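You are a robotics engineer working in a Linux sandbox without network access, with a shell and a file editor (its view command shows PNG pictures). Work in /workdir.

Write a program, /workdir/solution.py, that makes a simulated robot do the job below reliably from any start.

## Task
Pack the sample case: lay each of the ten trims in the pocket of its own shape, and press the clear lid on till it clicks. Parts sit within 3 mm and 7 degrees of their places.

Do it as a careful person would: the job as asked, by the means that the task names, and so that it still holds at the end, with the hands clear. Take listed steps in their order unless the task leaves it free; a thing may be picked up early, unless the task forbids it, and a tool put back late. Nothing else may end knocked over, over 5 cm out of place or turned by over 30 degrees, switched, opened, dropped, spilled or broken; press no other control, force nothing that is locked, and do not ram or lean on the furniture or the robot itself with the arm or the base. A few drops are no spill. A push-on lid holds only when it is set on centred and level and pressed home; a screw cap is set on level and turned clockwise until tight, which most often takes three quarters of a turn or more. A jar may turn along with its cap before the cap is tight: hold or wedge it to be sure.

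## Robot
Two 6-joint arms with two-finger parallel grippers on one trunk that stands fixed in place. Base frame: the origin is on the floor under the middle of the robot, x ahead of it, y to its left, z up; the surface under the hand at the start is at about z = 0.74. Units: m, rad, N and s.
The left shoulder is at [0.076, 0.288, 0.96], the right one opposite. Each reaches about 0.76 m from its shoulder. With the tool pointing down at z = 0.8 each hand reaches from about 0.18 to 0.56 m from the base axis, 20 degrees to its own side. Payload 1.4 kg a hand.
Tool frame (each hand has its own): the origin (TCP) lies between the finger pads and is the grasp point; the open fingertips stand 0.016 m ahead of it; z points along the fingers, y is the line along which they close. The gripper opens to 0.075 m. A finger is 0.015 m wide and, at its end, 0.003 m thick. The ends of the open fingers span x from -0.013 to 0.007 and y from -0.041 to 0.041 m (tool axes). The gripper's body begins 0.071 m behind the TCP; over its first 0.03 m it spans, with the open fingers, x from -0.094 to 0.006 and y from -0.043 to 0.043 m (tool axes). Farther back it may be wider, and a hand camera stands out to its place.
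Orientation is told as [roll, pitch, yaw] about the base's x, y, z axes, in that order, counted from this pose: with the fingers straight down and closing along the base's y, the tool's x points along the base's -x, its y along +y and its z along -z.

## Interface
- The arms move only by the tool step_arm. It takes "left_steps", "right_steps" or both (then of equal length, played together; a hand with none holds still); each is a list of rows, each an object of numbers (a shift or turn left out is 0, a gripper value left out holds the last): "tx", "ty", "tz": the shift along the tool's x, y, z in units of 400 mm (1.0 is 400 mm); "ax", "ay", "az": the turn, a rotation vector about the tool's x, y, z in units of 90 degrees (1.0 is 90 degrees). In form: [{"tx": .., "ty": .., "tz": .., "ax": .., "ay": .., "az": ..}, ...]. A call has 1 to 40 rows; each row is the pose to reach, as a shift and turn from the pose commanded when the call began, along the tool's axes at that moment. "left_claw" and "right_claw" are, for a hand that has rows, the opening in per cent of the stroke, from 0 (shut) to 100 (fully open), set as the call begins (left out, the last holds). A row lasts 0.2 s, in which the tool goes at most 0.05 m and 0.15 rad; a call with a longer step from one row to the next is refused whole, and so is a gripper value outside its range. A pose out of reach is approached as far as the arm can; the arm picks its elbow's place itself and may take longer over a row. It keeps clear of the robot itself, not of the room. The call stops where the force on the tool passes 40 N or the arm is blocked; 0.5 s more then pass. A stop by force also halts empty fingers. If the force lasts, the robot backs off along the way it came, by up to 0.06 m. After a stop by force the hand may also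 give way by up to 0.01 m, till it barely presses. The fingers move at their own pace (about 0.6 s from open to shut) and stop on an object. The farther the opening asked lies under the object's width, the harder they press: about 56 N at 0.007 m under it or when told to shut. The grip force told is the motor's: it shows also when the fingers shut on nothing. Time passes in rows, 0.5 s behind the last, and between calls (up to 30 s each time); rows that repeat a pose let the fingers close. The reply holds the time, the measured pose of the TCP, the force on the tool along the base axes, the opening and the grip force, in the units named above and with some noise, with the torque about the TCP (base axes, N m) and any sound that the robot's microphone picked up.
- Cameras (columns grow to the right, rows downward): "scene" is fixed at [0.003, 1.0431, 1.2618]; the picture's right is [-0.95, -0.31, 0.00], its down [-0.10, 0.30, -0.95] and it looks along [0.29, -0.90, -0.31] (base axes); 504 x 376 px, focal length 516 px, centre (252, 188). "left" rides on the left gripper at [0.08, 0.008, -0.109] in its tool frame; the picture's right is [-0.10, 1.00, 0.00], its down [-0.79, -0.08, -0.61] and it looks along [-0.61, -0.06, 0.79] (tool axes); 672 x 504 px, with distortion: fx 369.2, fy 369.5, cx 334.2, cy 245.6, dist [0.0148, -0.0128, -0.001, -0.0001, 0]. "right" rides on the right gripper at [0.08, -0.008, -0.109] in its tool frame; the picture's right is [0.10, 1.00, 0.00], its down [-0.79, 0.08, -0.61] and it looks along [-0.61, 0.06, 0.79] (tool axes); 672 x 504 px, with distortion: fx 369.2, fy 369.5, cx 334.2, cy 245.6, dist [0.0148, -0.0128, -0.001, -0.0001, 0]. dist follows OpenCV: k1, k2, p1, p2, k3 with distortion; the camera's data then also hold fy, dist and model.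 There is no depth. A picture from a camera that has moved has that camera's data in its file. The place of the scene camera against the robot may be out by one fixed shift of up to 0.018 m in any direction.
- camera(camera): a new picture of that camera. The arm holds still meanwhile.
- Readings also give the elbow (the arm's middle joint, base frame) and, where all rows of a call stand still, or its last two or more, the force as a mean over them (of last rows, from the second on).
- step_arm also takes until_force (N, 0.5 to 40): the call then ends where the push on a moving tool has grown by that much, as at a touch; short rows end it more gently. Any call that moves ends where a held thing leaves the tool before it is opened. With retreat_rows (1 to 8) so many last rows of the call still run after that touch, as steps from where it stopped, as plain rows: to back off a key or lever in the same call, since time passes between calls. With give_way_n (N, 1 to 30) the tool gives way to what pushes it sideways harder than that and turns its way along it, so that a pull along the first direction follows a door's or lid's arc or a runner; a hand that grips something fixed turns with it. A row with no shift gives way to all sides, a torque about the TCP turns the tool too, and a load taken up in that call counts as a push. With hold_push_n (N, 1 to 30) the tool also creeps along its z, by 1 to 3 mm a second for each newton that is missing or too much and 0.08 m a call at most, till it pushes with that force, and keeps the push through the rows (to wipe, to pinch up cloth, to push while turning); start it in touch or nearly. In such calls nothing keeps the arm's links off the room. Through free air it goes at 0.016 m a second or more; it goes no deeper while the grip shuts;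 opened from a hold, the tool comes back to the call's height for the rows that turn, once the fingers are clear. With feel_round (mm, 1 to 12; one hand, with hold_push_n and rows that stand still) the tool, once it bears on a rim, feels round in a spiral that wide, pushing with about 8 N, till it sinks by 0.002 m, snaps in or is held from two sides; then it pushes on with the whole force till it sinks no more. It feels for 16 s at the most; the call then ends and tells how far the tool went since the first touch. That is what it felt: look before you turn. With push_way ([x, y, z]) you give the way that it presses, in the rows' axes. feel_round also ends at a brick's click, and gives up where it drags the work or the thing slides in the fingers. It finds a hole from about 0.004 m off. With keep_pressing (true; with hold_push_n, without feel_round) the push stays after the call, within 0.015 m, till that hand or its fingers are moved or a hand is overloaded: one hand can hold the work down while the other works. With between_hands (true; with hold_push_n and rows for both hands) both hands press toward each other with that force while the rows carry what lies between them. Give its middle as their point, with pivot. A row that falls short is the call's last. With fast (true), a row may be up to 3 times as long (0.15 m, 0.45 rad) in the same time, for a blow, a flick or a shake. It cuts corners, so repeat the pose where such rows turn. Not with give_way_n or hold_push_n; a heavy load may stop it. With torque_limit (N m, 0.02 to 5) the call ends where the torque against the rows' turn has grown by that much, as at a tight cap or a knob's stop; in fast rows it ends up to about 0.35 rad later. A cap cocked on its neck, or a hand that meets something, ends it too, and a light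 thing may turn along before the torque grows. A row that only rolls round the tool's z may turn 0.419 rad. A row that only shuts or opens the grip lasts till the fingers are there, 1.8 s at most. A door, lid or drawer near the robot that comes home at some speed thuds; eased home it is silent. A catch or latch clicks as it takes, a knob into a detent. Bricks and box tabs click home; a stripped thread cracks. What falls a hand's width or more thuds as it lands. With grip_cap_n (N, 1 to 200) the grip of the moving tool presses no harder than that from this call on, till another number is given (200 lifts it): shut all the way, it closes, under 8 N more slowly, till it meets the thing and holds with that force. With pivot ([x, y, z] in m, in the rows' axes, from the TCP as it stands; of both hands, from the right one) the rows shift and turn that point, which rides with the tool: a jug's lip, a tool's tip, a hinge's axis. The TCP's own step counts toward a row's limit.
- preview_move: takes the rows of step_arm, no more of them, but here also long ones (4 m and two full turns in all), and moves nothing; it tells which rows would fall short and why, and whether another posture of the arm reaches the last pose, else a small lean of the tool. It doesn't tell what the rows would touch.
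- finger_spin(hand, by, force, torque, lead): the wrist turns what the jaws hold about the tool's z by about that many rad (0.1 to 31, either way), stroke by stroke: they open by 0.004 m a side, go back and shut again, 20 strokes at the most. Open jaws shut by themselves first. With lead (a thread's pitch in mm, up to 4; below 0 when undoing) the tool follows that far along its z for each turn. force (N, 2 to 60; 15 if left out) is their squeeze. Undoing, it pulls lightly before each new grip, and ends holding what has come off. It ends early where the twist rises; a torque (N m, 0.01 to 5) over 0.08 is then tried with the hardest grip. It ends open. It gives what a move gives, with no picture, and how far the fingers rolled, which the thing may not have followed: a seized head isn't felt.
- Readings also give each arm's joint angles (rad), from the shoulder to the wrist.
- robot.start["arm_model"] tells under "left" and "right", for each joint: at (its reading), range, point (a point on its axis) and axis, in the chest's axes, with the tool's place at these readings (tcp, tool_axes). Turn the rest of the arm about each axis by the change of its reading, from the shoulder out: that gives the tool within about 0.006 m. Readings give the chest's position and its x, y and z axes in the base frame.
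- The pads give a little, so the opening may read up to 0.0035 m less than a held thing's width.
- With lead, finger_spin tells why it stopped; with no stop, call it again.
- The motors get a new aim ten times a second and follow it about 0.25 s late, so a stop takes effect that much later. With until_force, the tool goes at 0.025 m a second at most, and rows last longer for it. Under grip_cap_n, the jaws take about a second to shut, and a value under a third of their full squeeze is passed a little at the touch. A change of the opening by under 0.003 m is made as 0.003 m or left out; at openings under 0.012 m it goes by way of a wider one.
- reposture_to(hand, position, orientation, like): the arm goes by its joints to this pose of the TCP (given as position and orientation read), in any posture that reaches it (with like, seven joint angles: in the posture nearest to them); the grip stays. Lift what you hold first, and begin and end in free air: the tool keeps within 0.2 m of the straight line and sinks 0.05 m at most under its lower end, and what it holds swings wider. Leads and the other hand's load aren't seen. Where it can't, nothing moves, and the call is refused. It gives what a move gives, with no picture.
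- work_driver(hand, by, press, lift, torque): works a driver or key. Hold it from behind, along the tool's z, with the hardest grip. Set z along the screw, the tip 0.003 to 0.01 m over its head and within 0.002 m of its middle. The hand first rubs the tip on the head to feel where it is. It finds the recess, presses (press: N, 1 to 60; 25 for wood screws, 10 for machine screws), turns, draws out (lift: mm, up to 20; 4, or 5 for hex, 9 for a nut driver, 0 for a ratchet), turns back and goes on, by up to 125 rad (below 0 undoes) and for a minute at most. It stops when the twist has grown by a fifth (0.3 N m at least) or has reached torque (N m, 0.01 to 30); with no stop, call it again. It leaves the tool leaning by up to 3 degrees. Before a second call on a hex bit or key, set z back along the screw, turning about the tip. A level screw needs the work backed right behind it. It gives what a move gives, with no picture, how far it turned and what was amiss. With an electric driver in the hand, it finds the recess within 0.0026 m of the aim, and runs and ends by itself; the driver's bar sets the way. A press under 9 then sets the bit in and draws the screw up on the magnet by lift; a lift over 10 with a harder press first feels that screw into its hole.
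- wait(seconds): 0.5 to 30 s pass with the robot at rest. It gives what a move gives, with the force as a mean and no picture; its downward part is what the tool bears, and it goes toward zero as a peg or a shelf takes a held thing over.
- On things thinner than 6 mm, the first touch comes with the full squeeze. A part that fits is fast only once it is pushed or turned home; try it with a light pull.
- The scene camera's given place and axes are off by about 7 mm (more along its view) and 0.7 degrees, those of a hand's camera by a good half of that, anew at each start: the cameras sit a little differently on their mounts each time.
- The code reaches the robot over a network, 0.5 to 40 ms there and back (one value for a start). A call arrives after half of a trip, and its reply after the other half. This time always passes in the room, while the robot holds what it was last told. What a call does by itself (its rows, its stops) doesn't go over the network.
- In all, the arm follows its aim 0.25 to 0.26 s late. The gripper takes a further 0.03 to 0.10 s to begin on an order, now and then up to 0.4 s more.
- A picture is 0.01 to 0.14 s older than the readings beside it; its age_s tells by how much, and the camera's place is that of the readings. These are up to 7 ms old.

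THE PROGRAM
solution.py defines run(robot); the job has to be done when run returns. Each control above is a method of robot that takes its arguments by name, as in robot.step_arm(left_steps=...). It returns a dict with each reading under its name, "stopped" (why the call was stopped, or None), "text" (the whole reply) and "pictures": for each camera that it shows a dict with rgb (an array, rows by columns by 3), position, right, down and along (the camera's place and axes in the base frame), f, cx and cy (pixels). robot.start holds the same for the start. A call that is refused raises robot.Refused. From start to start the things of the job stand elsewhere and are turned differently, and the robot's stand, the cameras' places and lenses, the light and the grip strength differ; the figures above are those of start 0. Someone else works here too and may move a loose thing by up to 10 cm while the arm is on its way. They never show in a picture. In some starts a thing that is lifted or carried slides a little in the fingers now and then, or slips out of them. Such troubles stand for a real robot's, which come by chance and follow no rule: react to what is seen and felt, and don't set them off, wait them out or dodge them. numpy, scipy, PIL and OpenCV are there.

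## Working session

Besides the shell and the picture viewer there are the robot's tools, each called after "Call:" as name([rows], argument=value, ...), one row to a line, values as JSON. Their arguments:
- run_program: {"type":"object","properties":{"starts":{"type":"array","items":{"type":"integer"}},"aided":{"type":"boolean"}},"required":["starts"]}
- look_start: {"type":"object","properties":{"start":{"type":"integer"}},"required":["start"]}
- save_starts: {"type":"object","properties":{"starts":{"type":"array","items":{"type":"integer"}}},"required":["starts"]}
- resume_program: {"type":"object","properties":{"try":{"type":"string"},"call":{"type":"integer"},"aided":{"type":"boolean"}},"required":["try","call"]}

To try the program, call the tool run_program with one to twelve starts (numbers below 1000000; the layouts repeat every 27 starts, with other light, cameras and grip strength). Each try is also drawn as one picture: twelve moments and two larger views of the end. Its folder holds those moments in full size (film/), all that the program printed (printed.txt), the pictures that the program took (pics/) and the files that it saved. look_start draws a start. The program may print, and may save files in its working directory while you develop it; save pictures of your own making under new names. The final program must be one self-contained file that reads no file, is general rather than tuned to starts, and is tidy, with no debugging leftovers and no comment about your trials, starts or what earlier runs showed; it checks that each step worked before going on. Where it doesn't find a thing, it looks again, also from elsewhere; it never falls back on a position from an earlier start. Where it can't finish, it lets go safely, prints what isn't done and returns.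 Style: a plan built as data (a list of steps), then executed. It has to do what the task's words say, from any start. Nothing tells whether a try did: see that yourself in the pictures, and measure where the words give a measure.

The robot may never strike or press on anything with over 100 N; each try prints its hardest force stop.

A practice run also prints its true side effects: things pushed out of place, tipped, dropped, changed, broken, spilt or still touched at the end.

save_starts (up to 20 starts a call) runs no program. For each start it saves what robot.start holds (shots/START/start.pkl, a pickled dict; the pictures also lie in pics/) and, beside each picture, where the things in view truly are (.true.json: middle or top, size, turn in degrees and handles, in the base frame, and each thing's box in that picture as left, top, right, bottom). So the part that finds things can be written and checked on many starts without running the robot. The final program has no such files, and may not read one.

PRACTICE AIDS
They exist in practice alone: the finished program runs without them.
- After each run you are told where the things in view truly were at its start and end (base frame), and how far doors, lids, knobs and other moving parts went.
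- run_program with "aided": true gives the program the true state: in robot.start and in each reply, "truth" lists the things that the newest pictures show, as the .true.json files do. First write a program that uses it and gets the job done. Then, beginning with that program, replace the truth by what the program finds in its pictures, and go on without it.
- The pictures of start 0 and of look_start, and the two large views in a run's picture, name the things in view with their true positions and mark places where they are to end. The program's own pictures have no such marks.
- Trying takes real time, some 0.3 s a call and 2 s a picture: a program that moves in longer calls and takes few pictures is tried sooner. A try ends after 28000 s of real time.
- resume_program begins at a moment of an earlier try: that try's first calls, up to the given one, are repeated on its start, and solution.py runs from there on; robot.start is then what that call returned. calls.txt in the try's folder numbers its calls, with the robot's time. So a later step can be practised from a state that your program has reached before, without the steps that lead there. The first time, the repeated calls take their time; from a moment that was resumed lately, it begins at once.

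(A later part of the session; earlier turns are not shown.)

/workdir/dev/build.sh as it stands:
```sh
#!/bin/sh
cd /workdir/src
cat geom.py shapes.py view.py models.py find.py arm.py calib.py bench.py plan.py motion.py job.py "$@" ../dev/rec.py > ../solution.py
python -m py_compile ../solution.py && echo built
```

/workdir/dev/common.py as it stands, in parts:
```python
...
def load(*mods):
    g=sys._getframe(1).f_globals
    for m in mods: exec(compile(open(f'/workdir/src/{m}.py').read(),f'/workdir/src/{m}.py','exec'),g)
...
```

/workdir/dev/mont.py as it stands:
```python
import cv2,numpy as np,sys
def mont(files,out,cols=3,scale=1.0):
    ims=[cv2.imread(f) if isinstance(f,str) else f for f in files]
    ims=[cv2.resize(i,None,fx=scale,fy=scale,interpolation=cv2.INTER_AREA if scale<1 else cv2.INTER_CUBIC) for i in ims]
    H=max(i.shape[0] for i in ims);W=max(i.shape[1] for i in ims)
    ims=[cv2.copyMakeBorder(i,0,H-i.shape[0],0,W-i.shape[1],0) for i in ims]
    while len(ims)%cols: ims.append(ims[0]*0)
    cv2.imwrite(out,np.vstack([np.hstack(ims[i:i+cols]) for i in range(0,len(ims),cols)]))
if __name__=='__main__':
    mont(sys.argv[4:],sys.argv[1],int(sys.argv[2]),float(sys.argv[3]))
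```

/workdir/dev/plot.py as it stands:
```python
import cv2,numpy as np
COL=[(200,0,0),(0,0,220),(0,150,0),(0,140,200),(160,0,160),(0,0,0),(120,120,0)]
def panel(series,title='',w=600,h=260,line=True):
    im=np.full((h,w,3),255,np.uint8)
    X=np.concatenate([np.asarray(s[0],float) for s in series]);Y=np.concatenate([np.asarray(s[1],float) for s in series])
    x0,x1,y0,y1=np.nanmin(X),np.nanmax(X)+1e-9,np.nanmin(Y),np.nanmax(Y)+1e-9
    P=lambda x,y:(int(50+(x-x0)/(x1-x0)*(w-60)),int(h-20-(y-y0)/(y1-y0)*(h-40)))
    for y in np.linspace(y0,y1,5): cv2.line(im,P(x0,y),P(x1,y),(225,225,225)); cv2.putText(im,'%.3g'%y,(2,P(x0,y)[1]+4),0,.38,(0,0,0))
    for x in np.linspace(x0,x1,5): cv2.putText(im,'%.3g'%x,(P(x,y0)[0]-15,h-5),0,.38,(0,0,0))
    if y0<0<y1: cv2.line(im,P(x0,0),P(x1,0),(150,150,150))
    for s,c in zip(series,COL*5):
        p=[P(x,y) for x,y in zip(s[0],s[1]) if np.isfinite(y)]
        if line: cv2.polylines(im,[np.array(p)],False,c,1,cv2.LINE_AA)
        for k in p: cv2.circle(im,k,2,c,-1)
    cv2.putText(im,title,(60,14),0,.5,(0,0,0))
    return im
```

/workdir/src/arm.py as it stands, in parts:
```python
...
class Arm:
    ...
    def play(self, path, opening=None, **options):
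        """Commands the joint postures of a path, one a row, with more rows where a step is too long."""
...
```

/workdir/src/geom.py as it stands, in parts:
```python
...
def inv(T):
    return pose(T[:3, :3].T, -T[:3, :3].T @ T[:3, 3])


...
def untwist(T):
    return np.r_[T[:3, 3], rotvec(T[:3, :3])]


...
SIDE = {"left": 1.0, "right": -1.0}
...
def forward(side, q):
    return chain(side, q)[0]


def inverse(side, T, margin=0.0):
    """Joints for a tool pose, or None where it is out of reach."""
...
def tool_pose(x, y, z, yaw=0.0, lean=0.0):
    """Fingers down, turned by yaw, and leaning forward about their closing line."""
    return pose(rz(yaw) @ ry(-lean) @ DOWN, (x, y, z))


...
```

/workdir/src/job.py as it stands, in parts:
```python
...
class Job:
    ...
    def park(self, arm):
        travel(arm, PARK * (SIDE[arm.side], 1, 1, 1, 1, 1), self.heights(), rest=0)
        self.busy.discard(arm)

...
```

```bash
cd /workdir; cat src/job.py dev/rec.py dev/common.py dev/bev.py dev/pics.py
```

```text
# -------------------------------------------------------------------- the job

# Where the left hand looks from to survey the table: x, y, yaw and lean; the right hand mirrors it.
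SURVEY = [(0.24, 0.40, 0.0, 0.0), (0.36, 0.38, 0.0, 0.05), (0.47, 0.36, 0.0, 0.2), (0.46, 0.28, 0.1, 0.45),
          (0.50, 0.10, 0.0, 0.45), (0.44, 0.10, 0.0, 0.15), (0.32, 0.10, 0.0, 0.0), (0.22, 0.08, 0.0, 0.0)]
EVERY_YAW = np.radians(np.arange(0, 360, 6))
# How far a thing is expected to be from where it was thought: along and about its x, y and z.
LYING, ASKEW = (0.004, 0.004, 0.0015, 0.01, 0.01, 0.15), (0.004, 0.004, 0.004, 0.15, 0.15, 0.15)
HELD, CASE_NEAR = (0.003, 0.003, 0.0015, 0.04, 0.04, 0.1), (0.004, 0.004, 0.0015, 0.006, 0.006, 0.02)


def viewpoint(target, yaw, lean, distance):
    """The tool pose from which the hand's camera sees a point well clear of the fingers."""
    R = tool_pose(0, 0, 0, yaw, lean)
    return shift(*(target - apply(R, np.array([0.08, 0, -0.109]) + distance * np.array([-0.39, 0, 0.92])))) @ R


def levelled(T, z):
    return flat(T[0, 3], T[1, 3], z, yaw_of(T))


def apart(A, B, radius):
    """The most by which points within a radius differ between two poses."""
    step = untwist(inv(A) @ B)
    return np.linalg.norm(step[:3]) + radius * np.linalg.norm(step[3:])


class Job:
    def __init__(self, robot):
        self.arms = {side: Arm(robot, side) for side in SIDE}
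        self.bench = Bench()
        self.busy = set(self.arms.values())

    # ---- moving about

    def heights(self, without=()):
        if self.bench.case is None or not self.bench.corners:
            return lambda P: 0.11
        terrain = Terrain(self.bench, without)
        return lambda P: terrain.heights(P)[:, 3]

    def park(self, arm):
        travel(arm, PARK * (SIDE[arm.side], 1, 1, 1, 1, 1), self.heights(), rest=0)
        self.busy.discard(arm)

    def go(self, arm, q, load=np.zeros((0, 3)), opening=None):
        for other in self.busy - {arm}:
            self.park(other)
        self.busy.add(arm)
        travel(arm, q, self.heights(), load, opening)

    def viewpoints(self, arm, target, count, distances=(0.25, 0.32)):
        """Postures, as unlike each other as can be, from which an arm's camera sees a point."""
        radial = math.atan2(target[1] - BASE_Y * SIDE[arm.side], target[0] - BASE_X)
        heights, options = self.heights(), []
        for turn, lean, distance in itertools.product(np.linspace(-1.7, 1.7, 7), (-0.15, 0.15, 0.45), distances):
            tool = viewpoint(target, radial + turn, lean, distance)
            q, P = arm.solve(tool, 0.15), apply(tool, hand_surface(FULL_OPEN))
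            if q is not None and clear_of_robot(arm.side, P) and np.all(P[:, 2] > TABLE + heights(P) + 0.005):
                options.append(q)
        chosen = [arm.joints]
        for _ in range(min(count, len(options))):
            chosen.append(max(options, key=lambda q: min(np.linalg.norm((q - c) * (2, 2, 2, 1, 1.5, 0.7)) for c in chosen)))
        return sorted(chosen[1:], key=lambda q: q[5])

    # ---- looking

    def survey(self):
        """Looks over the table with each hand, and learns the arms' errors from the pictures of the case."""
        calibration, views = Calibration(self.arms), []

        def note_case(view, centre, half):
            fit = search_case(view, centre, half, EVERY_YAW, {})
            if fit.share > 0.75 and fit.count > 450:
                calibration.add_case(view, fit.seen)
                return True
            return False

        for side, arm in self.arms.items():
            own = []
            for x, y, yaw, lean in SURVEY:
                self.go(arm, inverse(side, tool_pose(x, y * SIDE[side], 0.92, yaw * SIDE[side], lean)), opening=FULL_OPEN)
                own.append(arm.look())
            arm.eye = fit_fingers(own, arm.mount, arm.width)[0]
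            showing = [view for view in own if note_case(arm.place_view(view), (0.38, 0.04), (0.22, 0.3))]
            if not calibration.places:
                raise Setback("the case was not seen")
            for q in self.viewpoints(arm, calibration.case[:3, 3], 5):
                self.go(arm, q)
                own.append(arm.look())
                if note_case(own[-1], calibration.case[:2, 3], (0.12, 0.12)):
                    showing.append(own[-1])
            points = grid((0, 0, 0), (0.12, 0.06), 0.002).reshape(-1, 3)
            arm.white = median_tint(map(arm.place_view, showing[-4:]), calibration.case, points[CASE.bright.depth(points) > 2])
            views += own
        dbg('calibrated', len(calibration.sightings), round(calibration.solve()), len(calibration.places), [np.round(a.errors * 1e3) for a in self.arms.values()])
        self.bench.case = calibration.case
        views = [self.arms[view.posture.side].place_view(view) for view in views]
        self.find(TRIMS + [LID], views, 0.65)
        self.bench.carve(views)
        self.bench.corners = self.bench.blocks()
        keep('bench', relief=self.bench.relief)

    def tops(self, view, part, count):
        """Where the part's top would be for each patch of its colour, on the table, the case or the lid."""
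        bench, eye = self.bench, view.camera[:3, 3]
        supports = [(bench.case, INSERT, 0.0)]
        if LID in bench.loose and part is not LID:
            supports.append((bench.loose[LID], LID.PLATE, LID.TOP))
        tops = []
        for spot in colour_spots(view, part, count):
            for place, outline, level in supports:
                top = toward(eye, spot[None], place[2, 3] + level + part.height)[0]
                if np.all(np.abs(apply(inv(place), top)[:2]) < outline.max(0) / 1000):
                    tops.append(top)
            tops.append(spot)
        return tops

    def find(self, parts, views, least):
        """Searches pictures for parts. The surest sightings are taken first, and no two may share a place."""
        sightings = []
        for part in parts:
            for view in views:
                for fit in search_part(view, part, self.tops(view, part, 2), LYING):
                    score = fit.score * min(1.0, fit.cover / (0.5 if part is LID else 0.85))
                    if score > least:
                        sightings.append((score - 0.3 * np.linalg.norm(fit.seen[:3, 3]), part, view.camera @ fit.seen))
        found = set()
        for score, part, place in sorted(sightings, key=lambda sighting: -sighting[0]):
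            others = [other for thing, other in self.bench.places().items() if thing is not part and thing is not LID]
            if part not in found and all(np.linalg.norm((place - other)[:3, 3]) > 0.012 for other in others):
                found.add(part)
                self.bench.loose[part] = place
                dbg('found', part.name, score, place[:3, 3], round(math.degrees(yaw_of(place))))
        return found

    def refit_case(self, view, held=()):
        """The case's pose as this picture shows it; it is searched for if it is not where it was."""
        bench = self.bench
        view = masked(view, held)
        fit = fit_case(view, inv(view.camera) @ bench.case, bench.packed, CASE_NEAR)
        dbg('  case', round(fit.share, 2), fit.count, np.round(untwist(inv(bench.case) @ view.camera @ fit.seen) * 1e3, 1))
        if fit.share < 0.6 or fit.count < 90:
            fit = search_case(view, bench.case[:2, 3], (0.13, 0.13), EVERY_YAW, bench.packed)
            if fit.share < 0.7 or fit.count < 150:
                raise Setback("the case is not where it was")
        case = view.camera @ fit.seen
        bench.case = levelled(case, TABLE + INSERT_TOP)
        return case

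    def refit(self, view, part, place):
        """A lying part's pose as this picture shows it."""
        fits = [fit_part(view, part, place, LYING)]
        fits += search_part(view, part, [apply(place, (0, 0, part.height))], LYING)
        fit = max(fits, key=lambda fit: fit.score + 0.02 * (fit is fits[0]))
        dbg('  refit', part.name, round(fit.score, 2), round(fit.cover, 2), np.round(untwist(inv(place) @ view.camera @ fit.seen) * 1e3, 1))
        if fit.score < 0.5:
            self.bench.loose.pop(part, None)
            self.find([part], [view], 0.7)
            raise Setback(f"the {part.name} is not where it was")
        found = view.camera @ fit.seen
        turns = [found @ pose(rz(math.radians(turn))) for turn in part.shape.turns]
        if len(turns) > 2:
            return found @ pose(rz(yaw_of(inv(found) @ place)))
        return min(turns, key=lambda turned: apart(turned, place, 1.0))

    def refit_held(self, view, arm, part, held):
        """The held part's pose in the tool's frame as this picture shows it."""
        tool = view.camera @ inv(arm.eye)
        fit = fit_part(view, part, tool @ held, HELD)
        dbg('  held', round(fit.score, 2), round(fit.cover, 2), np.round(untwist(inv(held) @ arm.eye @ fit.seen) * 1e3, 1))
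        if fit.score < 0.55:
            fits = [fit] + search_part(view, part, [apply(tool @ held, (0, 0, part.height))], ASKEW)
            fit = max(fits, key=lambda fit: fit.score)
            dbg('  held again', round(fit.score, 2), round(fit.cover, 2), np.round(untwist(inv(held) @ arm.eye @ fit.seen) * 1e3, 1))
        return arm.eye @ fit.seen

    # ---- handling

    def take(self, part, hold):
        """Grips a part and lifts it a little; gives its pose in the tool's frame."""
        arm, bench, planned = hold.arm, self.bench, self.bench.loose[part]
        landing = Landing(arm, planned @ hold.tool)
        self.go(arm, raised(arm.side, landing.joints(planned @ hold.tool), 0.075), opening=FULL_OPEN)
        place = bench.loose[part] = self.refit(arm.look(), part, planned)
        if apart(place, planned, part.radius) > 0.008:
            raise Setback(f"the {part.name} has moved")
        hover = part.height - hold.grip.middle[2] + 0.008
        landing.go(shift(z=hover) @ place @ hold.tool, opening=hold.grip.opening)
        place = bench.loose[part] = self.refit(arm.look(), part, place)
        for _ in range(3):
            miss = landing.go(place @ hold.tool)
            if abs(miss[2]) < 0.0017 and np.linalg.norm(miss) < 0.003:
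                break
        held = inv(arm.tool) @ place
        arm.play([arm.aimed_joints], 0.0)
        dbg('  gripped', arm.width, hold.grip.width, arm.reply[arm.side + '_grasp_force'])
        if not -0.008 < arm.width - hold.grip.width < 0.005:
            arm.play([arm.aimed_joints], hold.grip.opening)
            landing.leave()
            raise Setback(f"the {part.name} was not gripped")
        del bench.loose[part]
        landing.leave()
        held[1, 3] -= apply(held, hold.grip.middle)[1]
        return held

    def put(self, part, move, held):
        arm, bench, grip = move.hold.arm, self.bench, move.hold.grip
        target = bench.case @ move.seat if move.place is None else move.place
        landing = Landing(arm, target @ inv(held))
        self.go(arm, raised(arm.side, landing.joints(target @ inv(held)), 0.06), apply(held, part.rim))

        def sight():
            nonlocal held, target
            view = arm.look()
            held = self.refit_held(view, arm, part, held)
            if move.place is None:
                target = self.refit_case(view, [(part, inv(arm.eye) @ held)]) @ move.seat
            return inv(target) @ view.camera @ inv(arm.eye) @ held

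        sight()
        landing.go(shift(z=0.015) @ target @ inv(held))
        for attempt in range(4):
            sight()
            tips = apply(inv(held), hand_surface(arm.width))[:, 2].min()
            rise = 0.0005 if move.place is not None else np.clip(POCKET_DEPTH + 0.0003 - tips, 0.0005, 0.006)
            landing.go(shift(z=rise) @ target @ inv(held), learn=False)
            if move.place is not None:
                break
            off = sight()
            slack = CASE.pockets.depth(apply(move.seat @ off, part.rim)).min()
            dbg('  over seat', np.round(untwist(off) * 1e3, 1), 'tips', round(tips * 1e3, 1), 'slack', float(slack))
            if slack > 0.3 or off[2, 3] < 0.003:
                break
            landing.go(shift(z=0.015) @ target @ inv(held))
        arm.play([arm.aimed_joints], arm.width + 0.009)
        landing.leave(0.04)
        arm.play([arm.aimed_joints], FULL_OPEN)
        view = arm.look()
        if move.place is not None:
            bench.loose[part] = move.place
            bench.loose[part] = self.refit(view, part, move.place)
            return
        bench.packed[part] = move.seat
        case = self.refit_case(view)
        fit = fit_part(view, part, case @ move.seat, (0.002, 0.002, 0.003, 0.1, 0.1, 0.1), lambda _: part.top)
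        off = inv(case @ move.seat) @ view.camera @ fit.seen
        dbg('  seated', round(fit.score, 2), np.round(untwist(off) * 1e3, 1))
        bench.packed[part] = move.seat @ off

    def pack(self, part):
        bench = self.bench
        for _ in range(4):
            if part in bench.packed or part not in bench.loose:
                break
            move = Planner(bench, self.arms.values(), part).next_move(bench.loose[part])
            if move is None:
                dbg('no move for', part.name)
                break
            dbg('MOVE', part.name, move.hold.arm.side, round(math.degrees(move.hold.lean)), round(math.degrees(move.hold.grip.turn)), 'relay' if move.seat is None else 'direct', move.cost)
            try:
                self.put(part, move, self.take(part, move.hold))
            except Setback as setback:
                dbg('SETBACK', setback)


def run(robot):
    job = Job(robot)
    job.survey()
    reach = lambda part: min(np.hypot(job.bench.loose[part][0, 3] - BASE_X, job.bench.loose[part][1, 3] - y) for y in (BASE_Y, -BASE_Y))
    for part in sorted([part for part in TRIMS if part in job.bench.loose], key=reach):
        job.pack(part)
    for arm in list(job.busy):
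        job.park(arm)


# ---- development only
import pickle, traceback
class Recorder:
    def __init__(s, robot):
        s._r = robot; s.Refused = robot.Refused; s.start = robot.start; s.log = [('start', {}, robot.start)]
    def __getattr__(s, name):
        def call(**kw):
            r = getattr(s._r, name)(**kw)
            keep = dict(r)
            if name == 'camera':
                keep['pictures'] = {k: {a: b for a, b in p.items() if a != 'rgb'} for k, p in r['pictures'].items()}
            if 'time' in r: NOW[0] = r['time']
            s.log.append((name, kw, keep)); NOW[1] += 1; NOW[2] += name == 'camera'
            return r
        return call
NOW = [0, 0, 0]
NOTES = []
LINES = []
def dbg(*a):
    def f(x):
        if isinstance(x, np.ndarray): return '[' + ' '.join('%g' % v for v in np.round(x, 4).ravel() + 0.0) + ']'
        if isinstance(x, (float, np.floating)): return '%g' % round(float(x), 4)
        if isinstance(x, (list, tuple)): return ' '.join(map(f, x))
        return str(x)
    LINES.append('%.0fs c%d p%d ' % tuple(NOW) + f(a))
def keep(kind, **k): NOTES.append((kind, NOW[1], NOW[2], copy.deepcopy(k)))
_run = run
def run(robot):
    rec = Recorder(robot)
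    try: _run(rec)
    except Exception: traceback.print_exc()
    finally:
        if type(robot).__name__ != 'Replay':
            pickle.dump((rec.log, NOTES), open('log.pkl', 'wb')); open('dbg.txt', 'w').write('\n'.join(LINES) + '\n')
import sys,pickle,json,glob,os
sys.path+=['/workdir/dev','/workdir/src']
from geom import *
from mont import mont
from plot import panel
np.set_printoptions(precision=3,suppress=True,linewidth=200)
def shots(run):
    L=pickle.load(open(f'/workdir/runs/{run}/log.pkl','rb'));out=[]
    for name,kw,r,meta in L:
        if name=='camera' and kw['camera']!='scene':
            h=kw['camera'];out.append((h,r['pictures'][h],r,meta))
    return out
def Kof(p): return np.array([[p['f'],0,p['cx']],[0,p['fy'],p['cy']],[0,0,1]])
def proj(p,Pc):
    x=Pc[...,0]/Pc[...,2];y=Pc[...,1]/Pc[...,2];k1,k2,p1,p2,k3=p['dist'];r=x*x+y*y;g=1+r*(k1+r*(k2+r*k3))
    return np.stack([p['f']*(x*g+2*p1*x*y+p2*(r+2*x*x))+p['cx'],p['fy']*(y*g+p1*(r+2*y*y)+2*p2*x*y)+p['cy']],-1)
def ortho(p,Tco,z,xr,yr,res,img=None):
    X,Y=np.meshgrid(np.arange(xr[0]+res/2,xr[1],res),np.arange(yr[1]-res/2,yr[0],-res))
    Pc=apply(Tco,np.stack([X,Y,X*0+z],-1));ok=(Pc[...,2]>.02)&(np.hypot(Pc[...,0],Pc[...,1])<1.3*Pc[...,2])
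    uv=proj(p,Pc).astype(np.float32);uv[~ok]=-99
    return cv2.remap(p['rgb'] if img is None else img,uv[...,0],uv[...,1],cv2.INTER_CUBIC),uv
def load(*mods):
    g=sys._getframe(1).f_globals
    for m in mods: exec(compile(open(f'/workdir/src/{m}.py').read(),f'/workdir/src/{m}.py','exec'),g)
def readlog(run):
    log,notes=pickle.load(open(f'/workdir/runs/{run}/log.pkl','rb'))
    files=[f for f in sorted(glob.glob(f'/workdir/runs/{run}/pics/*.png'),key=lambda f:int(os.path.basename(f).split('_')[0])) if not os.path.basename(f).startswith('000_')]
    cams=[r for n,kw,r in log if n=='camera']
    for r,f in zip(cams,files[len(files)-len(cams):]):
        for p in r['pictures'].values(): p['rgb']=cv2.imread(f)[...,::-1].copy();p['file']=f
    return log,notes
class Done(BaseException): pass
class Replay:
    replay=True
    class Refused(Exception): pass
    def __init__(s,run,stop=None): s.log,s.notes=readlog(run);s.start=s.log[0][2];s.i=0;s.stop=stop or len(s.log)-1
    def __getattr__(s,name):
        def call(**kw):
            s.i+=1
            if s.i>s.stop: raise Done()
            assert s.log[s.i][0]==name,(s.i,name,s.log[s.i][0])
            return s.log[s.i][2]
        return call
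def truth(log,upto=None):
    T={}
    for n,kw,r in log[:upto]:
        for t in r.get('truth',[]):T[t['name']]=t
    return T
def tpose(t,z=None): return flat(t['centre'][0],t['centre'][1],t['foot_top_z'][0] if z is None else z,np.radians(t['yaw']))
def loadsurv(n,g):
    V,T,A,case,arms=pickle.load(open(f'/workdir/out/surv_{n}.pkl','rb'));out=[]
    for d in V:
        v=g['View'].__new__(g['View']);v.__dict__.update(d);v.rgb=v.rgb.astype(np.float32);v.grey=v.rgb.mean(2);v.posture=g['Posture'](**v.posture);out.append(v)
        v.tint=np.log(cv2.GaussianBlur(v.rgb,(0,0),.7)+4)@g['TINT_AXES']
    P=g['grid']((0,0,0),(.12,.06),.002).reshape(-1,3);P=P[g['CASE'].bright.depth(P)>2]
    for h in SIDE:
        vs=[v for v in out if v.posture.side==h];w=g['median_tint'](vs,case,P)
        for v in vs:v.white=w
    return out,T,A,case,arms
from common import *
load('shapes','view','models','find','arm','calib')
import collections
def rounded_edges(part,seen,rho):
    eye=inv(seen)[:3,3];E=part.top;n=np.c_[E[:,4],-E[:,3],0*E[:,0]];p=E[:,:3]*(1,1,0)
    nout=len(level_edges(part.shape.outline,0,1.0));hole=np.arange(len(E))>=nout;n[hole]*=-1
    e=eye-p-(0,0,part.height/2);en=(e*n).sum(1);ez=e[:,2];L=np.hypot(en,ez);en,ez=en/L,ez/L
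    facing=en>0
    sil=p-rho*n+np.outer(np.where(facing,rho,part.height-rho),(0,0,1))+rho*(n*ez[:,None]-np.outer(en,(0,0,1)))
    inner=p-.293*rho*n+(0,0,part.height-.293*rho)
    ins=np.max([part.stencil.depth(toward(eye,p,part.height*k))+1.5*k for k in (.25,.5,.75,1)],0)<0
    d=np.c_[-n[:,1],n[:,0],0*en]
    a=np.c_[sil,d,hole*2+facing][~facing|ins];b=np.c_[inner,d,4+hole][en>.2]
    return np.r_[a,b]
names=['outer top','outer foot','hole top','hole foot','outer inner','hole inner']
DATA=[]
for n in (0,6,4,22,16,11,7,24):
    V,T,A,case,arms=loadsurv('010_start%d'%n,globals())
    for v in V:
        f=fit_case(v,inv(v.camera)@case,{})
        if f.share>.8 and f.count>700:
            cam=case@inv(f.seen)
            for part in TRIMS:
                P=A@tpose(T[part.name]);s=inv(cam)@P
                if np.linalg.norm(s[:3,3])<.34 and rectified(v,s,part.face,v.clear)[1].all():
                    w=copy.copy(v);w.tint=None;w.grey=None;w.rgb=v.rgb.astype(np.uint8);DATA.append((w.__dict__,TRIMS.index(part),s,n))
print(len(DATA))
pickle.dump(DATA,open('out/bev.pkl','wb'))
# usage: pics.py run idx,idx.. [cols scale [x0 y0 x1 y1]]   (idx = picture count as printed by dbg)
from common import *
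run=sys.argv[1]
files=[f for f in sorted(glob.glob(f'/workdir/runs/{run}/pics/*.png'),key=lambda f:int(os.path.basename(f).split('_')[0])) if not os.path.basename(f).startswith('000_')]
ims=[]
for i in sys.argv[2].split(','):
    im=cv2.imread(files[int(i)-1])
    if len(sys.argv)>5: x0,y0,x1,y1=map(int,sys.argv[5:9]);im=im[y0:y1,x0:x1].copy()
    cv2.putText(im,i,(2,12),0,.45,(255,255,255));ims.append(im)
mont(ims,'/workdir/out/m.png',int(sys.argv[3]) if len(sys.argv)>3 else 3,float(sys.argv[4]) if len(sys.argv)>4 else .75)
```

```bash
cd /workdir; ls runs; cut -c1-170 runs/012_start8/printed.txt | head -120; cat dev/bev2.py
```

```text
003_start7
004_start0
005_start0
006_start0
006_start6
007_start0
008_start0
009_start0
009_start11
009_start6
009_start7
010_start0
010_start11
010_start16
010_start22
010_start24
010_start4
010_start6
010_start7
011_start0
011_start4
012_start0
012_start8
013_start0
013_start7
[97s c54 p26] calibrated 15 52 1 [array([  2.,   8.,  -2.,   8., -25.,  -5.,   1.,   1.,  10.,   3.,   4.,
         0.,   3., -18.]), array([  4.,   3.,  -4.,  12., -27., -39.,   1.,   1.,   7.,   2.,   1.,
        -1.,  -1., -15.])]
[97s c54 p26] found ladder lock 0.9064 [0.4868, -0.1109, 0.7382] 111
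[97s c54 p26] found lid 0.8987 [0.4411, 0.0792, 0.7388] 89
[97s c54 p26] found triangle ring 0.8769 [0.2781, -0.1554, 0.7384] 44
[97s c54 p26] found strap hook 0.8749 [0.2014, -0.1564, 0.739] 43
[97s c54 p26] found wedge cord lock 0.8597 [0.569, -0.2278, 0.7377] 160
[97s c54 p26] found oval cord lock 0.852 [0.3386, 0.2746, 0.738] 148
[97s c54 p26] found strap slider 0.8437 [0.264, 0.2224, 0.7386] 81
[97s c54 p26] found bell cord end 0.8356 [0.5439, 0.0469, 0.7384] 18
[97s c54 p26] found half-round ring 0.8284 [0.2014, 0.2318, 0.7375] 128
[97s c54 p26] found round ring 0.8233 [0.4086, -0.206, 0.7377] 6
[97s c54 p26] found strap buckle 0.7477 [0.4277, 0.2896, 0.7388] -43
[97s c54 p26] MOVE half-round ring left -12 0 direct 0.8724
[139s c58 p27]   refit half-round ring 0.41 1.0 [1.0, 0.5, 0.1, -5.0, 0.3, -6.9]
[139s c58 p27] SETBACK the half-round ring is not where it was
[139s c58 p27] MOVE strap hook left 0 90 direct 0.1426
[144s c60 p28]   refit strap hook 0.85 1.0 [0.9, -0.1, 0.3, -0.2, -2.1, -1.5]
[146s c61 p28]   landed [20.0, 11.7, 40.9] dq [32.0, -95.0, 3.0, 76.0, 42.0, -23.0] lag [-40.0, 119.0, 17.0, -95.0, -56.0, 39.0]
[146s c62 p29]   refit strap hook 0.98 1.0 [-2.1, 0.9, 0.6, 1.8, 0.6, -0.5]
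[149s c63 p29]   landed [15.4, 9.2, 27.0] dq [28.0, -53.0, -15.0, 74.0, 21.0, -32.0] lag [-68.0, 173.0, 31.0, -169.0, -77.0, 72.0]
[154s c64 p29]   landed [17.3, 0.5, 25.6] dq [24.0, -35.0, -42.0, 65.0, 21.0, -14.0] lag [-92.0, 208.0, 74.0, -234.0, -98.0, 86.0]
[156s c65 p29]   landed [74.4, 28.0, 215.2] dq [121.0, -171.0, -567.0, 659.0, 146.0, -109.0] lag [-213.0, 379.0, 641.0, -893.0, -244.0, 195.0]
[157s c66 p29]   gripped 0.0 0.047 42.2
[158s c67 p29] SETBACK a pose is out of reach
[158s c67 p29] MOVE strap hook left 0 90 direct 0.1454
[160s c69 p30]   refit strap hook 0.0 0.0 [0.0, 0.0, -0.0, 0.0, 0.0, 0.0]
[160s c69 p30] SETBACK the strap hook is not where it was
[160s c69 p30] MOVE strap slider left 0 90 direct 0.0002
[160s c71 p31]   refit strap slider 0.96 1.0 [1.1, -0.4, 0.2, 1.0, -1.8, 6.3]
[162s c72 p31]   landed [26.0, -368.4, 214.3] dq [-877.0, 651.0, -2012.0, 1182.0, 139.0, 222.0] lag [869.0, -627.0, 2032.0, -1201.0, -153.0, -206.0]
[162s c73 p32]   refit strap slider 0.98 1.0 [-0.5, 0.6, -0.3, 1.3, -1.1, 1.9]
[167s c75 p32]   landed [36.6, -145.9, 306.7] dq [-780.0, -488.0, -761.0, 737.0, 669.0, 76.0] lag [1649.0, -139.0, 1194.0, -1938.0, -823.0, -282.0]
[177s c77 p32]   landed [-71.9, 272.9, 411.3] dq [1759.0, -1078.0, -518.0, 402.0, -782.0, -1034.0] lag [-110.0, 939.0, 951.0, -2199.0, -41.0, 752.0]
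[182s c79 p32]   landed [10.9, 41.4, 362.0] dq [4.0, -742.0, -913.0, 1245.0, 228.0, 413.0] lag [-114.0, 1681.0, 1346.0, -3042.0, -269.0, 28.0]
[183s c80 p32]   gripped 0.0 0.024 43.6
[184s c81 p32] SETBACK a pose is out of reach
[184s c81 p32] MOVE strap slider left 0 90 direct 0.0002
[186s c83 p33]   refit strap slider 0.0 0.0 [0.0, -0.0, -0.0, 0.0, 0.0, 0.0]
[186s c83 p33] SETBACK the strap slider is not where it was
[186s c83 p33] MOVE triangle ring left 0 90 direct 0.0199
[187s c85 p34]   refit triangle ring 0.0 0.0 [0.0, 0.0, 0.0, 0.0, 0.0, 0.0]
[187s c85 p34] SETBACK the triangle ring is not where it was
[187s c85 p34] MOVE oval cord lock left 0 90 direct 0.0001
[191s c88 p35]   refit oval cord lock 0.0 0.0 [0.0, -0.0, -0.0, 0.0, 0.0, 0.0]
[191s c88 p35] SETBACK the oval cord lock is not where it was
[191s c88 p35] MOVE round ring right -12 0 direct 0.2085
[206s c91 p36]   refit round ring 0.71 1.0 [-1.4, 0.3, -1.8, -0.4, -1.5, -5.1]
[210s c92 p36]   landed [-0.7, -0.3, -1.6] dq [4.0, 3.0, 7.0, -9.0, -0.0, -1.0] lag [5.0, 21.0, 13.0, -10.0, 14.0, -15.0]
[210s c93 p37]   refit round ring 0.57 1.0 [-0.3, -0.8, 1.2, -5.0, -2.9, -46.0]
[214s c94 p37]   landed [0.3, -1.9, 1.1] dq [-2.0, 0.0, -2.0, 5.0, -0.0, -3.0] lag [6.0, 21.0, 16.0, -14.0, 15.0, -13.0]
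[215s c95 p37]   gripped 0.0325 0.034 56.1
[221s c98 p38]   held 0.62 0.83 [-0.2, 1.0, 1.2, -4.4, 15.9, 13.9]
[221s c98 p38]   case 0.96 1357 [0.3, 0.7, 0.3, 3.7, -0.9, 0.0]
[225s c99 p38]   landed [0.2, -0.7, -0.5] dq [1.0, 1.0, 3.0, -3.0, 1.0, -3.0] lag [7.0, 23.0, 17.0, -16.0, -15.0, -13.0]
[225s c100 p39]   held 0.62 0.83 [-0.2, -0.1, 0.3, 17.5, -24.4, 15.0]
[225s c100 p39]   case 0.92 969 [0.5, -0.2, 0.0, 3.0, -2.9, -0.3]
[229s c101 p39]   landed [1.7, -0.5, 1.3] dq [-2.0, -3.0, 3.0, -3.0, 1.0, 4.0] lag [9.0, 27.0, 14.0, -13.0, -16.0, -18.0]
[229s c102 p40]   held 0.61 0.83 [0.3, 0.1, -0.4, -23.9, 8.7, 6.7]
[229s c102 p40]   case 0.91 832 [-0.1, 0.1, 0.0, 2.9, -2.2, 0.2]
[229s c102 p40]   over seat [-1.0, -3.0, 2.9, -24.4, 6.9, 5.6] tips 2.7 slack -1.4
[232s c106 p41]   case 0.96 1245 [0.2, 0.9, 0.4, 6.1, -3.1, -0.6]
[232s c106 p41]   seated 0.69 [0.3, 0.2, 1.3, -44.8, -39.8, -21.4]
[232s c106 p41] MOVE strap buckle left 0 0 direct 0.0001
[241s c109 p42]   refit strap buckle 0.0 0.0 [-0.0, -0.0, -0.0, 0.0, 0.0, 0.0]
[241s c109 p42] SETBACK the strap buckle is not where it was
[241s c109 p42] MOVE ladder lock right 0 90 direct 0.3001
[248s c112 p43]   refit ladder lock 0.82 1.0 [-0.4, -0.7, -0.6, -9.4, 6.5, 2.3]
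[253s c113 p43]   landed [0.7, 0.3, 0.1] dq [4.0, 1.0, -0.0, -3.0, -1.0, -5.0] lag [5.0, 23.0, 20.0, -16.0, 15.0, -11.0]
[253s c114 p44]   refit ladder lock 0.67 1.0 [-0.2, 1.1, 0.3, -1.6, 3.8, -0.4]
[257s c115 p44]   landed [0.8, -1.4, 0.3] dq [-0.0, -0.0, 2.0, -4.0, 0.0, -1.0] lag [5.0, 23.0, 18.0, -12.0, 14.0, -10.0]
[258s c116 p44]   gripped 0.0387 0.04 56.3
[269s c120 p45]   held 0.76 0.85 [0.1, -0.3, -0.2, -19.1, 10.6, 4.9]
[269s c120 p45]   case 0.94 893 [-0.8, -1.4, -0.3, 0.5, 0.5, -0.0]
[273s c121 p45]   landed [0.1, -1.7, -2.3] dq [1.0, 5.0, 5.0, -7.0, 2.0, -3.0] lag [8.0, 19.0, 15.0, -12.0, 12.0, -13.0]
[273s c122 p46]   held 0.67 0.87 [-0.1, 0.1, -0.2, 4.4, -3.9, -1.1]
[273s c122 p46]   case 0.92 705 [-0.4, -0.5, 0.0, -0.8, 0.1, 1.1]
[277s c123 p46]   landed [1.0, -0.6, 2.0] dq [-0.0, -1.0, -4.0, 8.0, 2.0, 0.0] lag [8.0, 20.0, 18.0, -20.0, 10.0, -13.0]
[277s c124 p47]   held 0.64 0.86 [-0.2, 0.1, -0.2, 5.1, 1.3, -4.0]
[277s c124 p47]   case 0.9 650 [0.0, -0.1, -0.0, -1.0, 1.1, 0.3]
[277s c124 p47]   over seat [1.5, 0.6, 3.0, 4.4, -3.4, -6.9] tips 3.9 slack 0.2
[280s c128 p48]   case 0.92 881 [1.5, 1.7, -0.3, 0.6, -1.0, -4.5]
[280s c128 p48]   seated 0.73 [2.2, 0.6, 2.2, 17.7, -111.0, -7.7]
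[280s c128 p48] MOVE wedge cord lock right 35 90 direct 1.619
[288s c130 p49]   refit wedge cord lock 0.8 1.0 [-1.3, 0.6, 0.2, -1.9, 6.1, 9.3]
[292s c131 p49]   landed [0.7, 0.1, 1.1] dq [2.0, 0.0, -2.0, 1.0, 2.0, -3.0] lag [7.0, 24.0, 22.0, -20.0, -16.0, -13.0]
[292s c132 p50]   refit wedge cord lock 0.34 1.0 [-0.6, -0.1, -0.2, 1.6, -16.4, -6.5]
[292s c132 p50] SETBACK the wedge cord lock is not where it was
[292s c132 p50] MOVE bell cord end left 20 90 direct 1.2835
[300s c135 p51]   refit bell cord end 0.0 0.0 [0.0, 0.0, 0.0, 0.0, 0.0, 0.0]
[300s c135 p51] SETBACK the bell cord end is not where it was
exec(open('dev/bev.py').read().split("DATA=[]")[0])
DATA=pickle.load(open('out/bev.pkl','rb'))
for gamma,rho in ((1,0.0001),(1,.001),(1,.0015),(2.2,.001),(2.2,.0015)):
    R=collections.defaultdict(list);Z=collections.defaultdict(list);S=[]
    for d,i,s,n in DATA:
        v=View.__new__(View);v.__dict__.update(d);v.rgb=(128*(v.rgb.astype(np.float32)/128)**gamma/gamma).astype(np.float32);part=TRIMS[i]
        f=fit_edges(v,s,lambda s:rounded_edges(part,s,rho)[:,:6],(4,3,2,1.5,1.5),(.004,.004,1e-5,1e-4,1e-4,.1),faint=2)
        E=rounded_edges(part,f.seen,rho);uv,nn,P=edge_frames(v,f.seen,E);off,st,vis=find_edges(v.rgb,v.clear,uv,nn,1.5,False)
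        ok=vis&(st>4)
        for k in range(6):
            m=ok&(E[:,6]==k)
            if m.sum()>5:R[i,k].append(np.median(off[m]*P[m,2]/v.focal[0]*1e3))
        g=fit_edges(v,f.seen,lambda s:rounded_edges(part,s,rho)[:,:6],(2,1.5,1.5),(.01,.01,.01,1e-4,1e-4,.1),faint=2)
        Z[i].append((inv(f.seen)@g.seen)[2,3]*1e3);S.append(f.share)
    print('gamma',gamma,'rho',rho,'share',np.mean(S).round(3),names)
    for i,p in enumerate(TRIMS): print('  ',p.name[:10].ljust(10),len(Z[i]),np.array([np.median(R[i,k]) if R[i,k] else np.nan for k in range(6)]).round(2),'dz %.1f sd %.1f'%(np.median(Z[i]),np.std(Z[i])))
```

```bash
cd /workdir; cat > dev/t8.py <<'E'
from common import *
log,notes=pickle.load(open(f'runs/{sys.argv[1]}/log.pkl','rb'))
for i in map(int,sys.argv[2].split(',')):
    n,kw,r=log[i]; print('---',i,n,{k:(len(v) if isinstance(v,list) else v) for k,v in kw.items()}); print(r['text'][:900])
E
python dev/t8.py 012_start8 59,61,63; python dev/pics.py 012_start8 28,29,27,50 2 0.7
```

```text
--- 59 step_arm {'left_steps': 21, 'left_claw': 100.0}
time: 143.9
left_position: [0.2054, -0.1434, 0.8705]
left_orientation: [-0.072, -0.007, 0.752]
left_contact_force: [-1.0, 3.0, -0.4]
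left_mean force: [-1.24, 2.83, -0.02]
left_torque: [-0.04, 0.01, -0.05]
left_width: 0.075
left_grasp_force: 0.1
left_joint angles: [1.176, 0.689, 0.0, 1.335, 1.054, 1.602, 1.927]
left_elbow: [0.1322, 0.127, 1.164]
right_position: [0.258, -0.499, 1.0713]
right_orientation: [0.004, -0.405, -0.775]
right_contact_force: [0.1, 0.0, 1.4]
right_mean force: [0.59, 0.06, 1.1]
right_torque: [0.0, 0.03, 0.09]
right_width: 0.075
right_grasp_force: 0.1
right_joint angles: [-0.792, -0.113, 0.0, 1.571, 1.279, 1.56, -0.016]
right_elbow: [0.0531, -0.293, 1.222]
left joints allow a turn about the tool's z of: [2.443, 0.0]
chest position: [0.0001, -0.0001, 0.9601]
chest axes: [[1.0, 0.0, 0.0], [0.0, 1.0, 0.0], [0.0, 0.0, 1.0]]
--- 61 step_arm {'left_steps': 17, 'left_claw': 83.99752808414037}
time: 146.3
left_position: [0.2203, -0.1539, 0.8199]
left_orientation: [-0.061, -0.03, 0.766]
left_contact_force: [0.4, 0.2, 0.8]
left_torque: [0.08, 0.01, -0.07]
left_width: 0.063
left_grasp_force: 0.1
left_joint angles: [1.162, 0.824, 0.0, 1.302, 0.969, 1.621, 1.929]
left_elbow: [0.1449, 0.104, 1.1391]
left hand out of reach, approached as far as the arm can: row 9 (row 9: the arm would meet the robot's body; short by 0.004 m and 0.0 rad)
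right_position: [0.258, -0.4991, 1.0712]
right_orientation: [0.004, -0.405, -0.775]
right_contact_force: [0.9, 1.0, -0.2]
right_torque: [0.01, 0.04, 0.05]
right_width: 0.075
right_grasp_force: 0.1
right_joint angles: [-0.792, -0.113, 0.0, 1.573, 1.279, 1.56, -0.016]
right_elbow: [0.0531, -0.293, 1.222]
left joints allow a turn about the tool's z of: [1.571, 0.0]
chest position: [0.0001, -0.0001, 0.9601]
chest axes: [[1.0, 0.0, 0.0], [0.0, 1.0, 0.0], [
--- 63 step_arm {'left_steps': 23}
time: 149.3
left_position: [0.2131, -0.1577, 0.7922]
left_orientation: [-0.031, -0.017, 0.754]
left_contact_force: [-0.7, 0.9, 2.1]
left_torque: [0.06, -0.02, -0.05]
left_width: 0.063
left_grasp_force: 0.0
left_joint angles: [1.171, 0.894, 0.0, 1.292, 0.932, 1.599, 1.925]
left_elbow: [0.1481, 0.0919, 1.125]
left hand out of reach, approached as far as the arm can: row 12 (row 12: the arm would meet the robot's body; short by 0.008 m and 0.017 rad)
right_position: [0.2579, -0.4992, 1.071]
right_orientation: [0.004, -0.403, -0.775]
right_contact_force: [0.3, 0.5, 0.7]
right_torque: [0.04, 0.03, 0.05]
right_width: 0.075
right_grasp_force: 0.1
right_joint angles: [-0.792, -0.113, 0.0, 1.573, 1.279, 1.56, -0.016]
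right_elbow: [0.0531, -0.293, 1.222]
left joints allow a turn about the tool's z of: [1.396, 0.0]
chest position: [0.0001, -0.0001, 0.9601]
chest axes: [[1.0, 0.0, 0.0], [0.0, 1.0, 0
```

View /workdir/out/m.png

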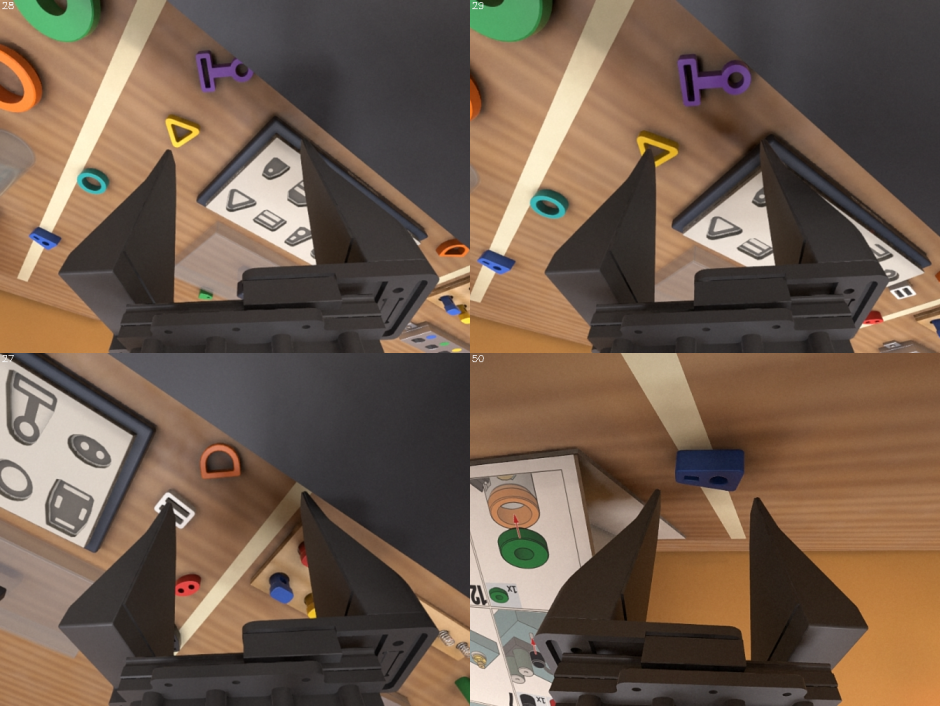

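```bash
cd /workdir; cat > dev/t9.py <<'E'
from common import *
import re
for run in sorted(os.listdir('runs')):
    try: L=pickle.load(open(f'runs/{run}/log.pkl','rb'))
    except Exception as e: continue
    log=L[0] if isinstance(L,tuple) else L
    for i,e in enumerate(log):
        r=e[2]
        for l in r.get('text','').split('\n'):
            if 'reach' in l or 'short' in l: print(run,i,e[0],l[:260], r.get('stopped'))
E
python dev/t9.py | awk 'NR<=40' | cut -c1-330; python - <<'E'
import pickle,sys
sys.path+=['/workdir/dev']
log,_=pickle.load(open('/workdir/runs/012_start8/log.pkl','rb'))
print(list(log[61][2].keys())); print(log[61][2]['text'][850:])
E
```

```text
006_start6 48 step_arm left hand out of reach, approached as far as the arm can: row 30 (row 30: the arm would meet the robot's body; short by 0.004 m and 0.035 rad) None
006_start6 95 step_arm right hand out of reach, approached as far as the arm can: row 15 (row 15: the arm would meet the robot's body; short by 0.006 m and 0.017 rad) None
006_start6 142 step_arm right hand out of reach, approached as far as the arm can: row 3 (row 3: joint 4 at its end (1 is at the shoulder); short by 0.004 m and 0.035 rad) None
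006_start6 155 step_arm right hand out of reach, approached as far as the arm can: row 26 (row 26: joint 4 at its end (1 is at the shoulder); short by 0.016 m and 0.0 rad) None
006_start6 156 step_arm right hand out of reach, approached as far as the arm can: row 1 (row 1: joint 4 at its end (1 is at the shoulder); short by 0.011 m and 0.0 rad) None
012_start8 57 step_arm left hand out of reach, approached as far as the arm can: row 17 (row 17: the arm would meet the robot's body; short by 0.024 m and 0.035 rad) None
012_start8 61 step_arm left hand out of reach, approached as far as the arm can: row 9 (row 9: the arm would meet the robot's body; short by 0.004 m and 0.0 rad) None
012_start8 63 step_arm left hand out of reach, approached as far as the arm can: row 12 (row 12: the arm would meet the robot's body; short by 0.008 m and 0.017 rad) None
012_start8 64 step_arm left hand out of reach, approached as far as the arm can: row 17 (row 17: the arm would meet the robot's body; short by 0.008 m and 0.0 rad) None
012_start8 65 step_arm left hand out of reach, approached as far as the arm can: row 10 (row 10: joint 4 at its end (1 is at the shoulder); short by 0.028 m and 0.052 rad) None
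012_start8 68 step_arm left hand out of reach, approached as far as the arm can: row 1 (row 1: joint 4 at its end (1 is at the shoulder); short by 0.03 m and 0.017 rad) None
012_start8 70 step_arm left hand out of reach, approached as far as the arm can: row 1 (row 1: joint 4 at its end (1 is at the shoulder); short by 0.03 m and 0.035 rad) None
012_start8 72 step_arm left hand out of reach, approached as far as the arm can: row 2 (row 2: joint 4 at its end (1 is at the shoulder); short by 0.013 m and 0.0 rad) None
012_start8 74 step_arm left hand out of reach, approached as far as the arm can: row 1 (row 1: joint 4 at its end (1 is at the shoulder); short by 0.043 m and 0.017 rad) None
012_start8 76 step_arm left hand out of reach, approached as far as the arm can: row 7 (row 7: joint 4 at its end (1 is at the shoulder); short by 0.009 m and 0.052 rad) None
012_start8 78 step_arm left hand out of reach, approached as far as the arm can: row 13 (row 13: joint 4 at its end (1 is at the shoulder); short by 0.007 m and 0.017 rad) None
012_start8 79 step_arm left hand out of reach, approached as far as the arm can: row 6 (row 6: joint 4, 6 at its end (1 is at the shoulder); short by 0.006 m and 0.017 rad) None
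012_start8 82 step_arm left hand out of reach, approached as far as the arm can: row 7 (row 7: joint 4, 6 at its end (1 is at the shoulder); short by 0.007 m and 0.0 rad) None
012_start8 84 step_arm left hand out of reach, approached as far as the arm can: row 1 (row 1: joint 4, 6 at its end (1 is at the shoulder); short by 0.033 m and 0.052 rad) None
012_start8 86 step_arm left hand out of reach, approached as far as the arm can: row 1 (row 1: joint 4, 6 at its end (1 is at the shoulder); short by 0.026 m and 0.052 rad) None
012_start8 89 step_arm left hand out of reach, approached as far as the arm can: row 8 (row 8: joint 4 at its end (1 is at the shoulder); short by 0.018 m and 0.122 rad) None
012_start8 108 step_arm left hand out of reach, approached as far as the arm can: row 1 (row 1: joint 4 at its end (1 is at the shoulder); short by 0.021 m and 0.07 rad) None
012_start8 110 step_arm left hand out of reach, approached as far as the arm can: row 1 (row 1: joint 4 at its end (1 is at the shoulder); short by 0.032 m and 0.105 rad) None
012_start8 134 step_arm left hand out of reach, approached as far as the arm can: row 1 (row 1: joint 4 at its end (1 is at the shoulder); short by 0.018 m and 0.07 rad) None
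012_start8 136 step_arm left hand out of reach, approached as far as the arm can: row 1 (row 1: joint 4, 6 at its end (1 is at the shoulder); short by 0.024 m and 0.087 rad) None
['stopped', 'text', 'time', 'left_position', 'left_orientation', 'left_contact_force', 'left_torque', 'left_width', 'left_grasp_force', 'left_joint angles', 'left_elbow', 'left hand out of reach, approached as far as the arm can', 'right_position', 'right_orientation', 'right_contact_force', 'right_torque', 'right_width', 'right_grasp_force', 'right_joint angles', 'right_elbow', "left joints allow a turn about the tool's z of", 'chest position', 'chest axes', 'truth', 'pictures']
]
chest axes: [[1.0, 0.0, 0.0], [0.0, 1.0, 0.0], [0.0, 0.0, 1.0]]
```

```bash
cd /workdir
cat > /tmp/p4.py <<'E'

def run(robot):
    job = Job(robot)
    for arm in job.arms.values():
        job.park(arm)
    rng = np.random.default_rng(int(robot.start['left_position'][0]*1e4))
    out = []
    for side, arm in job.arms.items():
        s = SIDE[side]
        arm.play([np.array([-0.3 * s, 0.3, -0.3, -0.3, 0, 0])] * 2)
        n = 0
        while n < 350:
            T = tool_pose(rng.uniform(.13, .42), s * rng.uniform(-.36, .42), rng.uniform(.755, .95), rng.uniform(-3.2, 3.2), rng.uniform(-.65, .9))
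            q = inverse(side, T, .03)
            if q is None: continue
            n += 1
            path = np.linspace(arm.aimed_joints, q, 13)[1:]
            units = np.repeat((0.4, math.pi / 2), 3)
            rows = [dict(zip(("tx", "ty", "tz", "ax", "ay", "az"), (untwist(inv(arm.aim) @ forward(side, p)) / units).tolist())) for p in path]
            try:
                r = robot._r.preview_move(**{side + '_steps': rows})
                out.append((side, path, r['text']))
            except robot.Refused as e:
                out.append((side, path, 'REFUSED ' + str(e)))
        job.park(arm)
    pickle.dump(out, open('prev.pkl', 'wb'))
E
dev/build.sh /tmp/p4.py
```

```text
built
```

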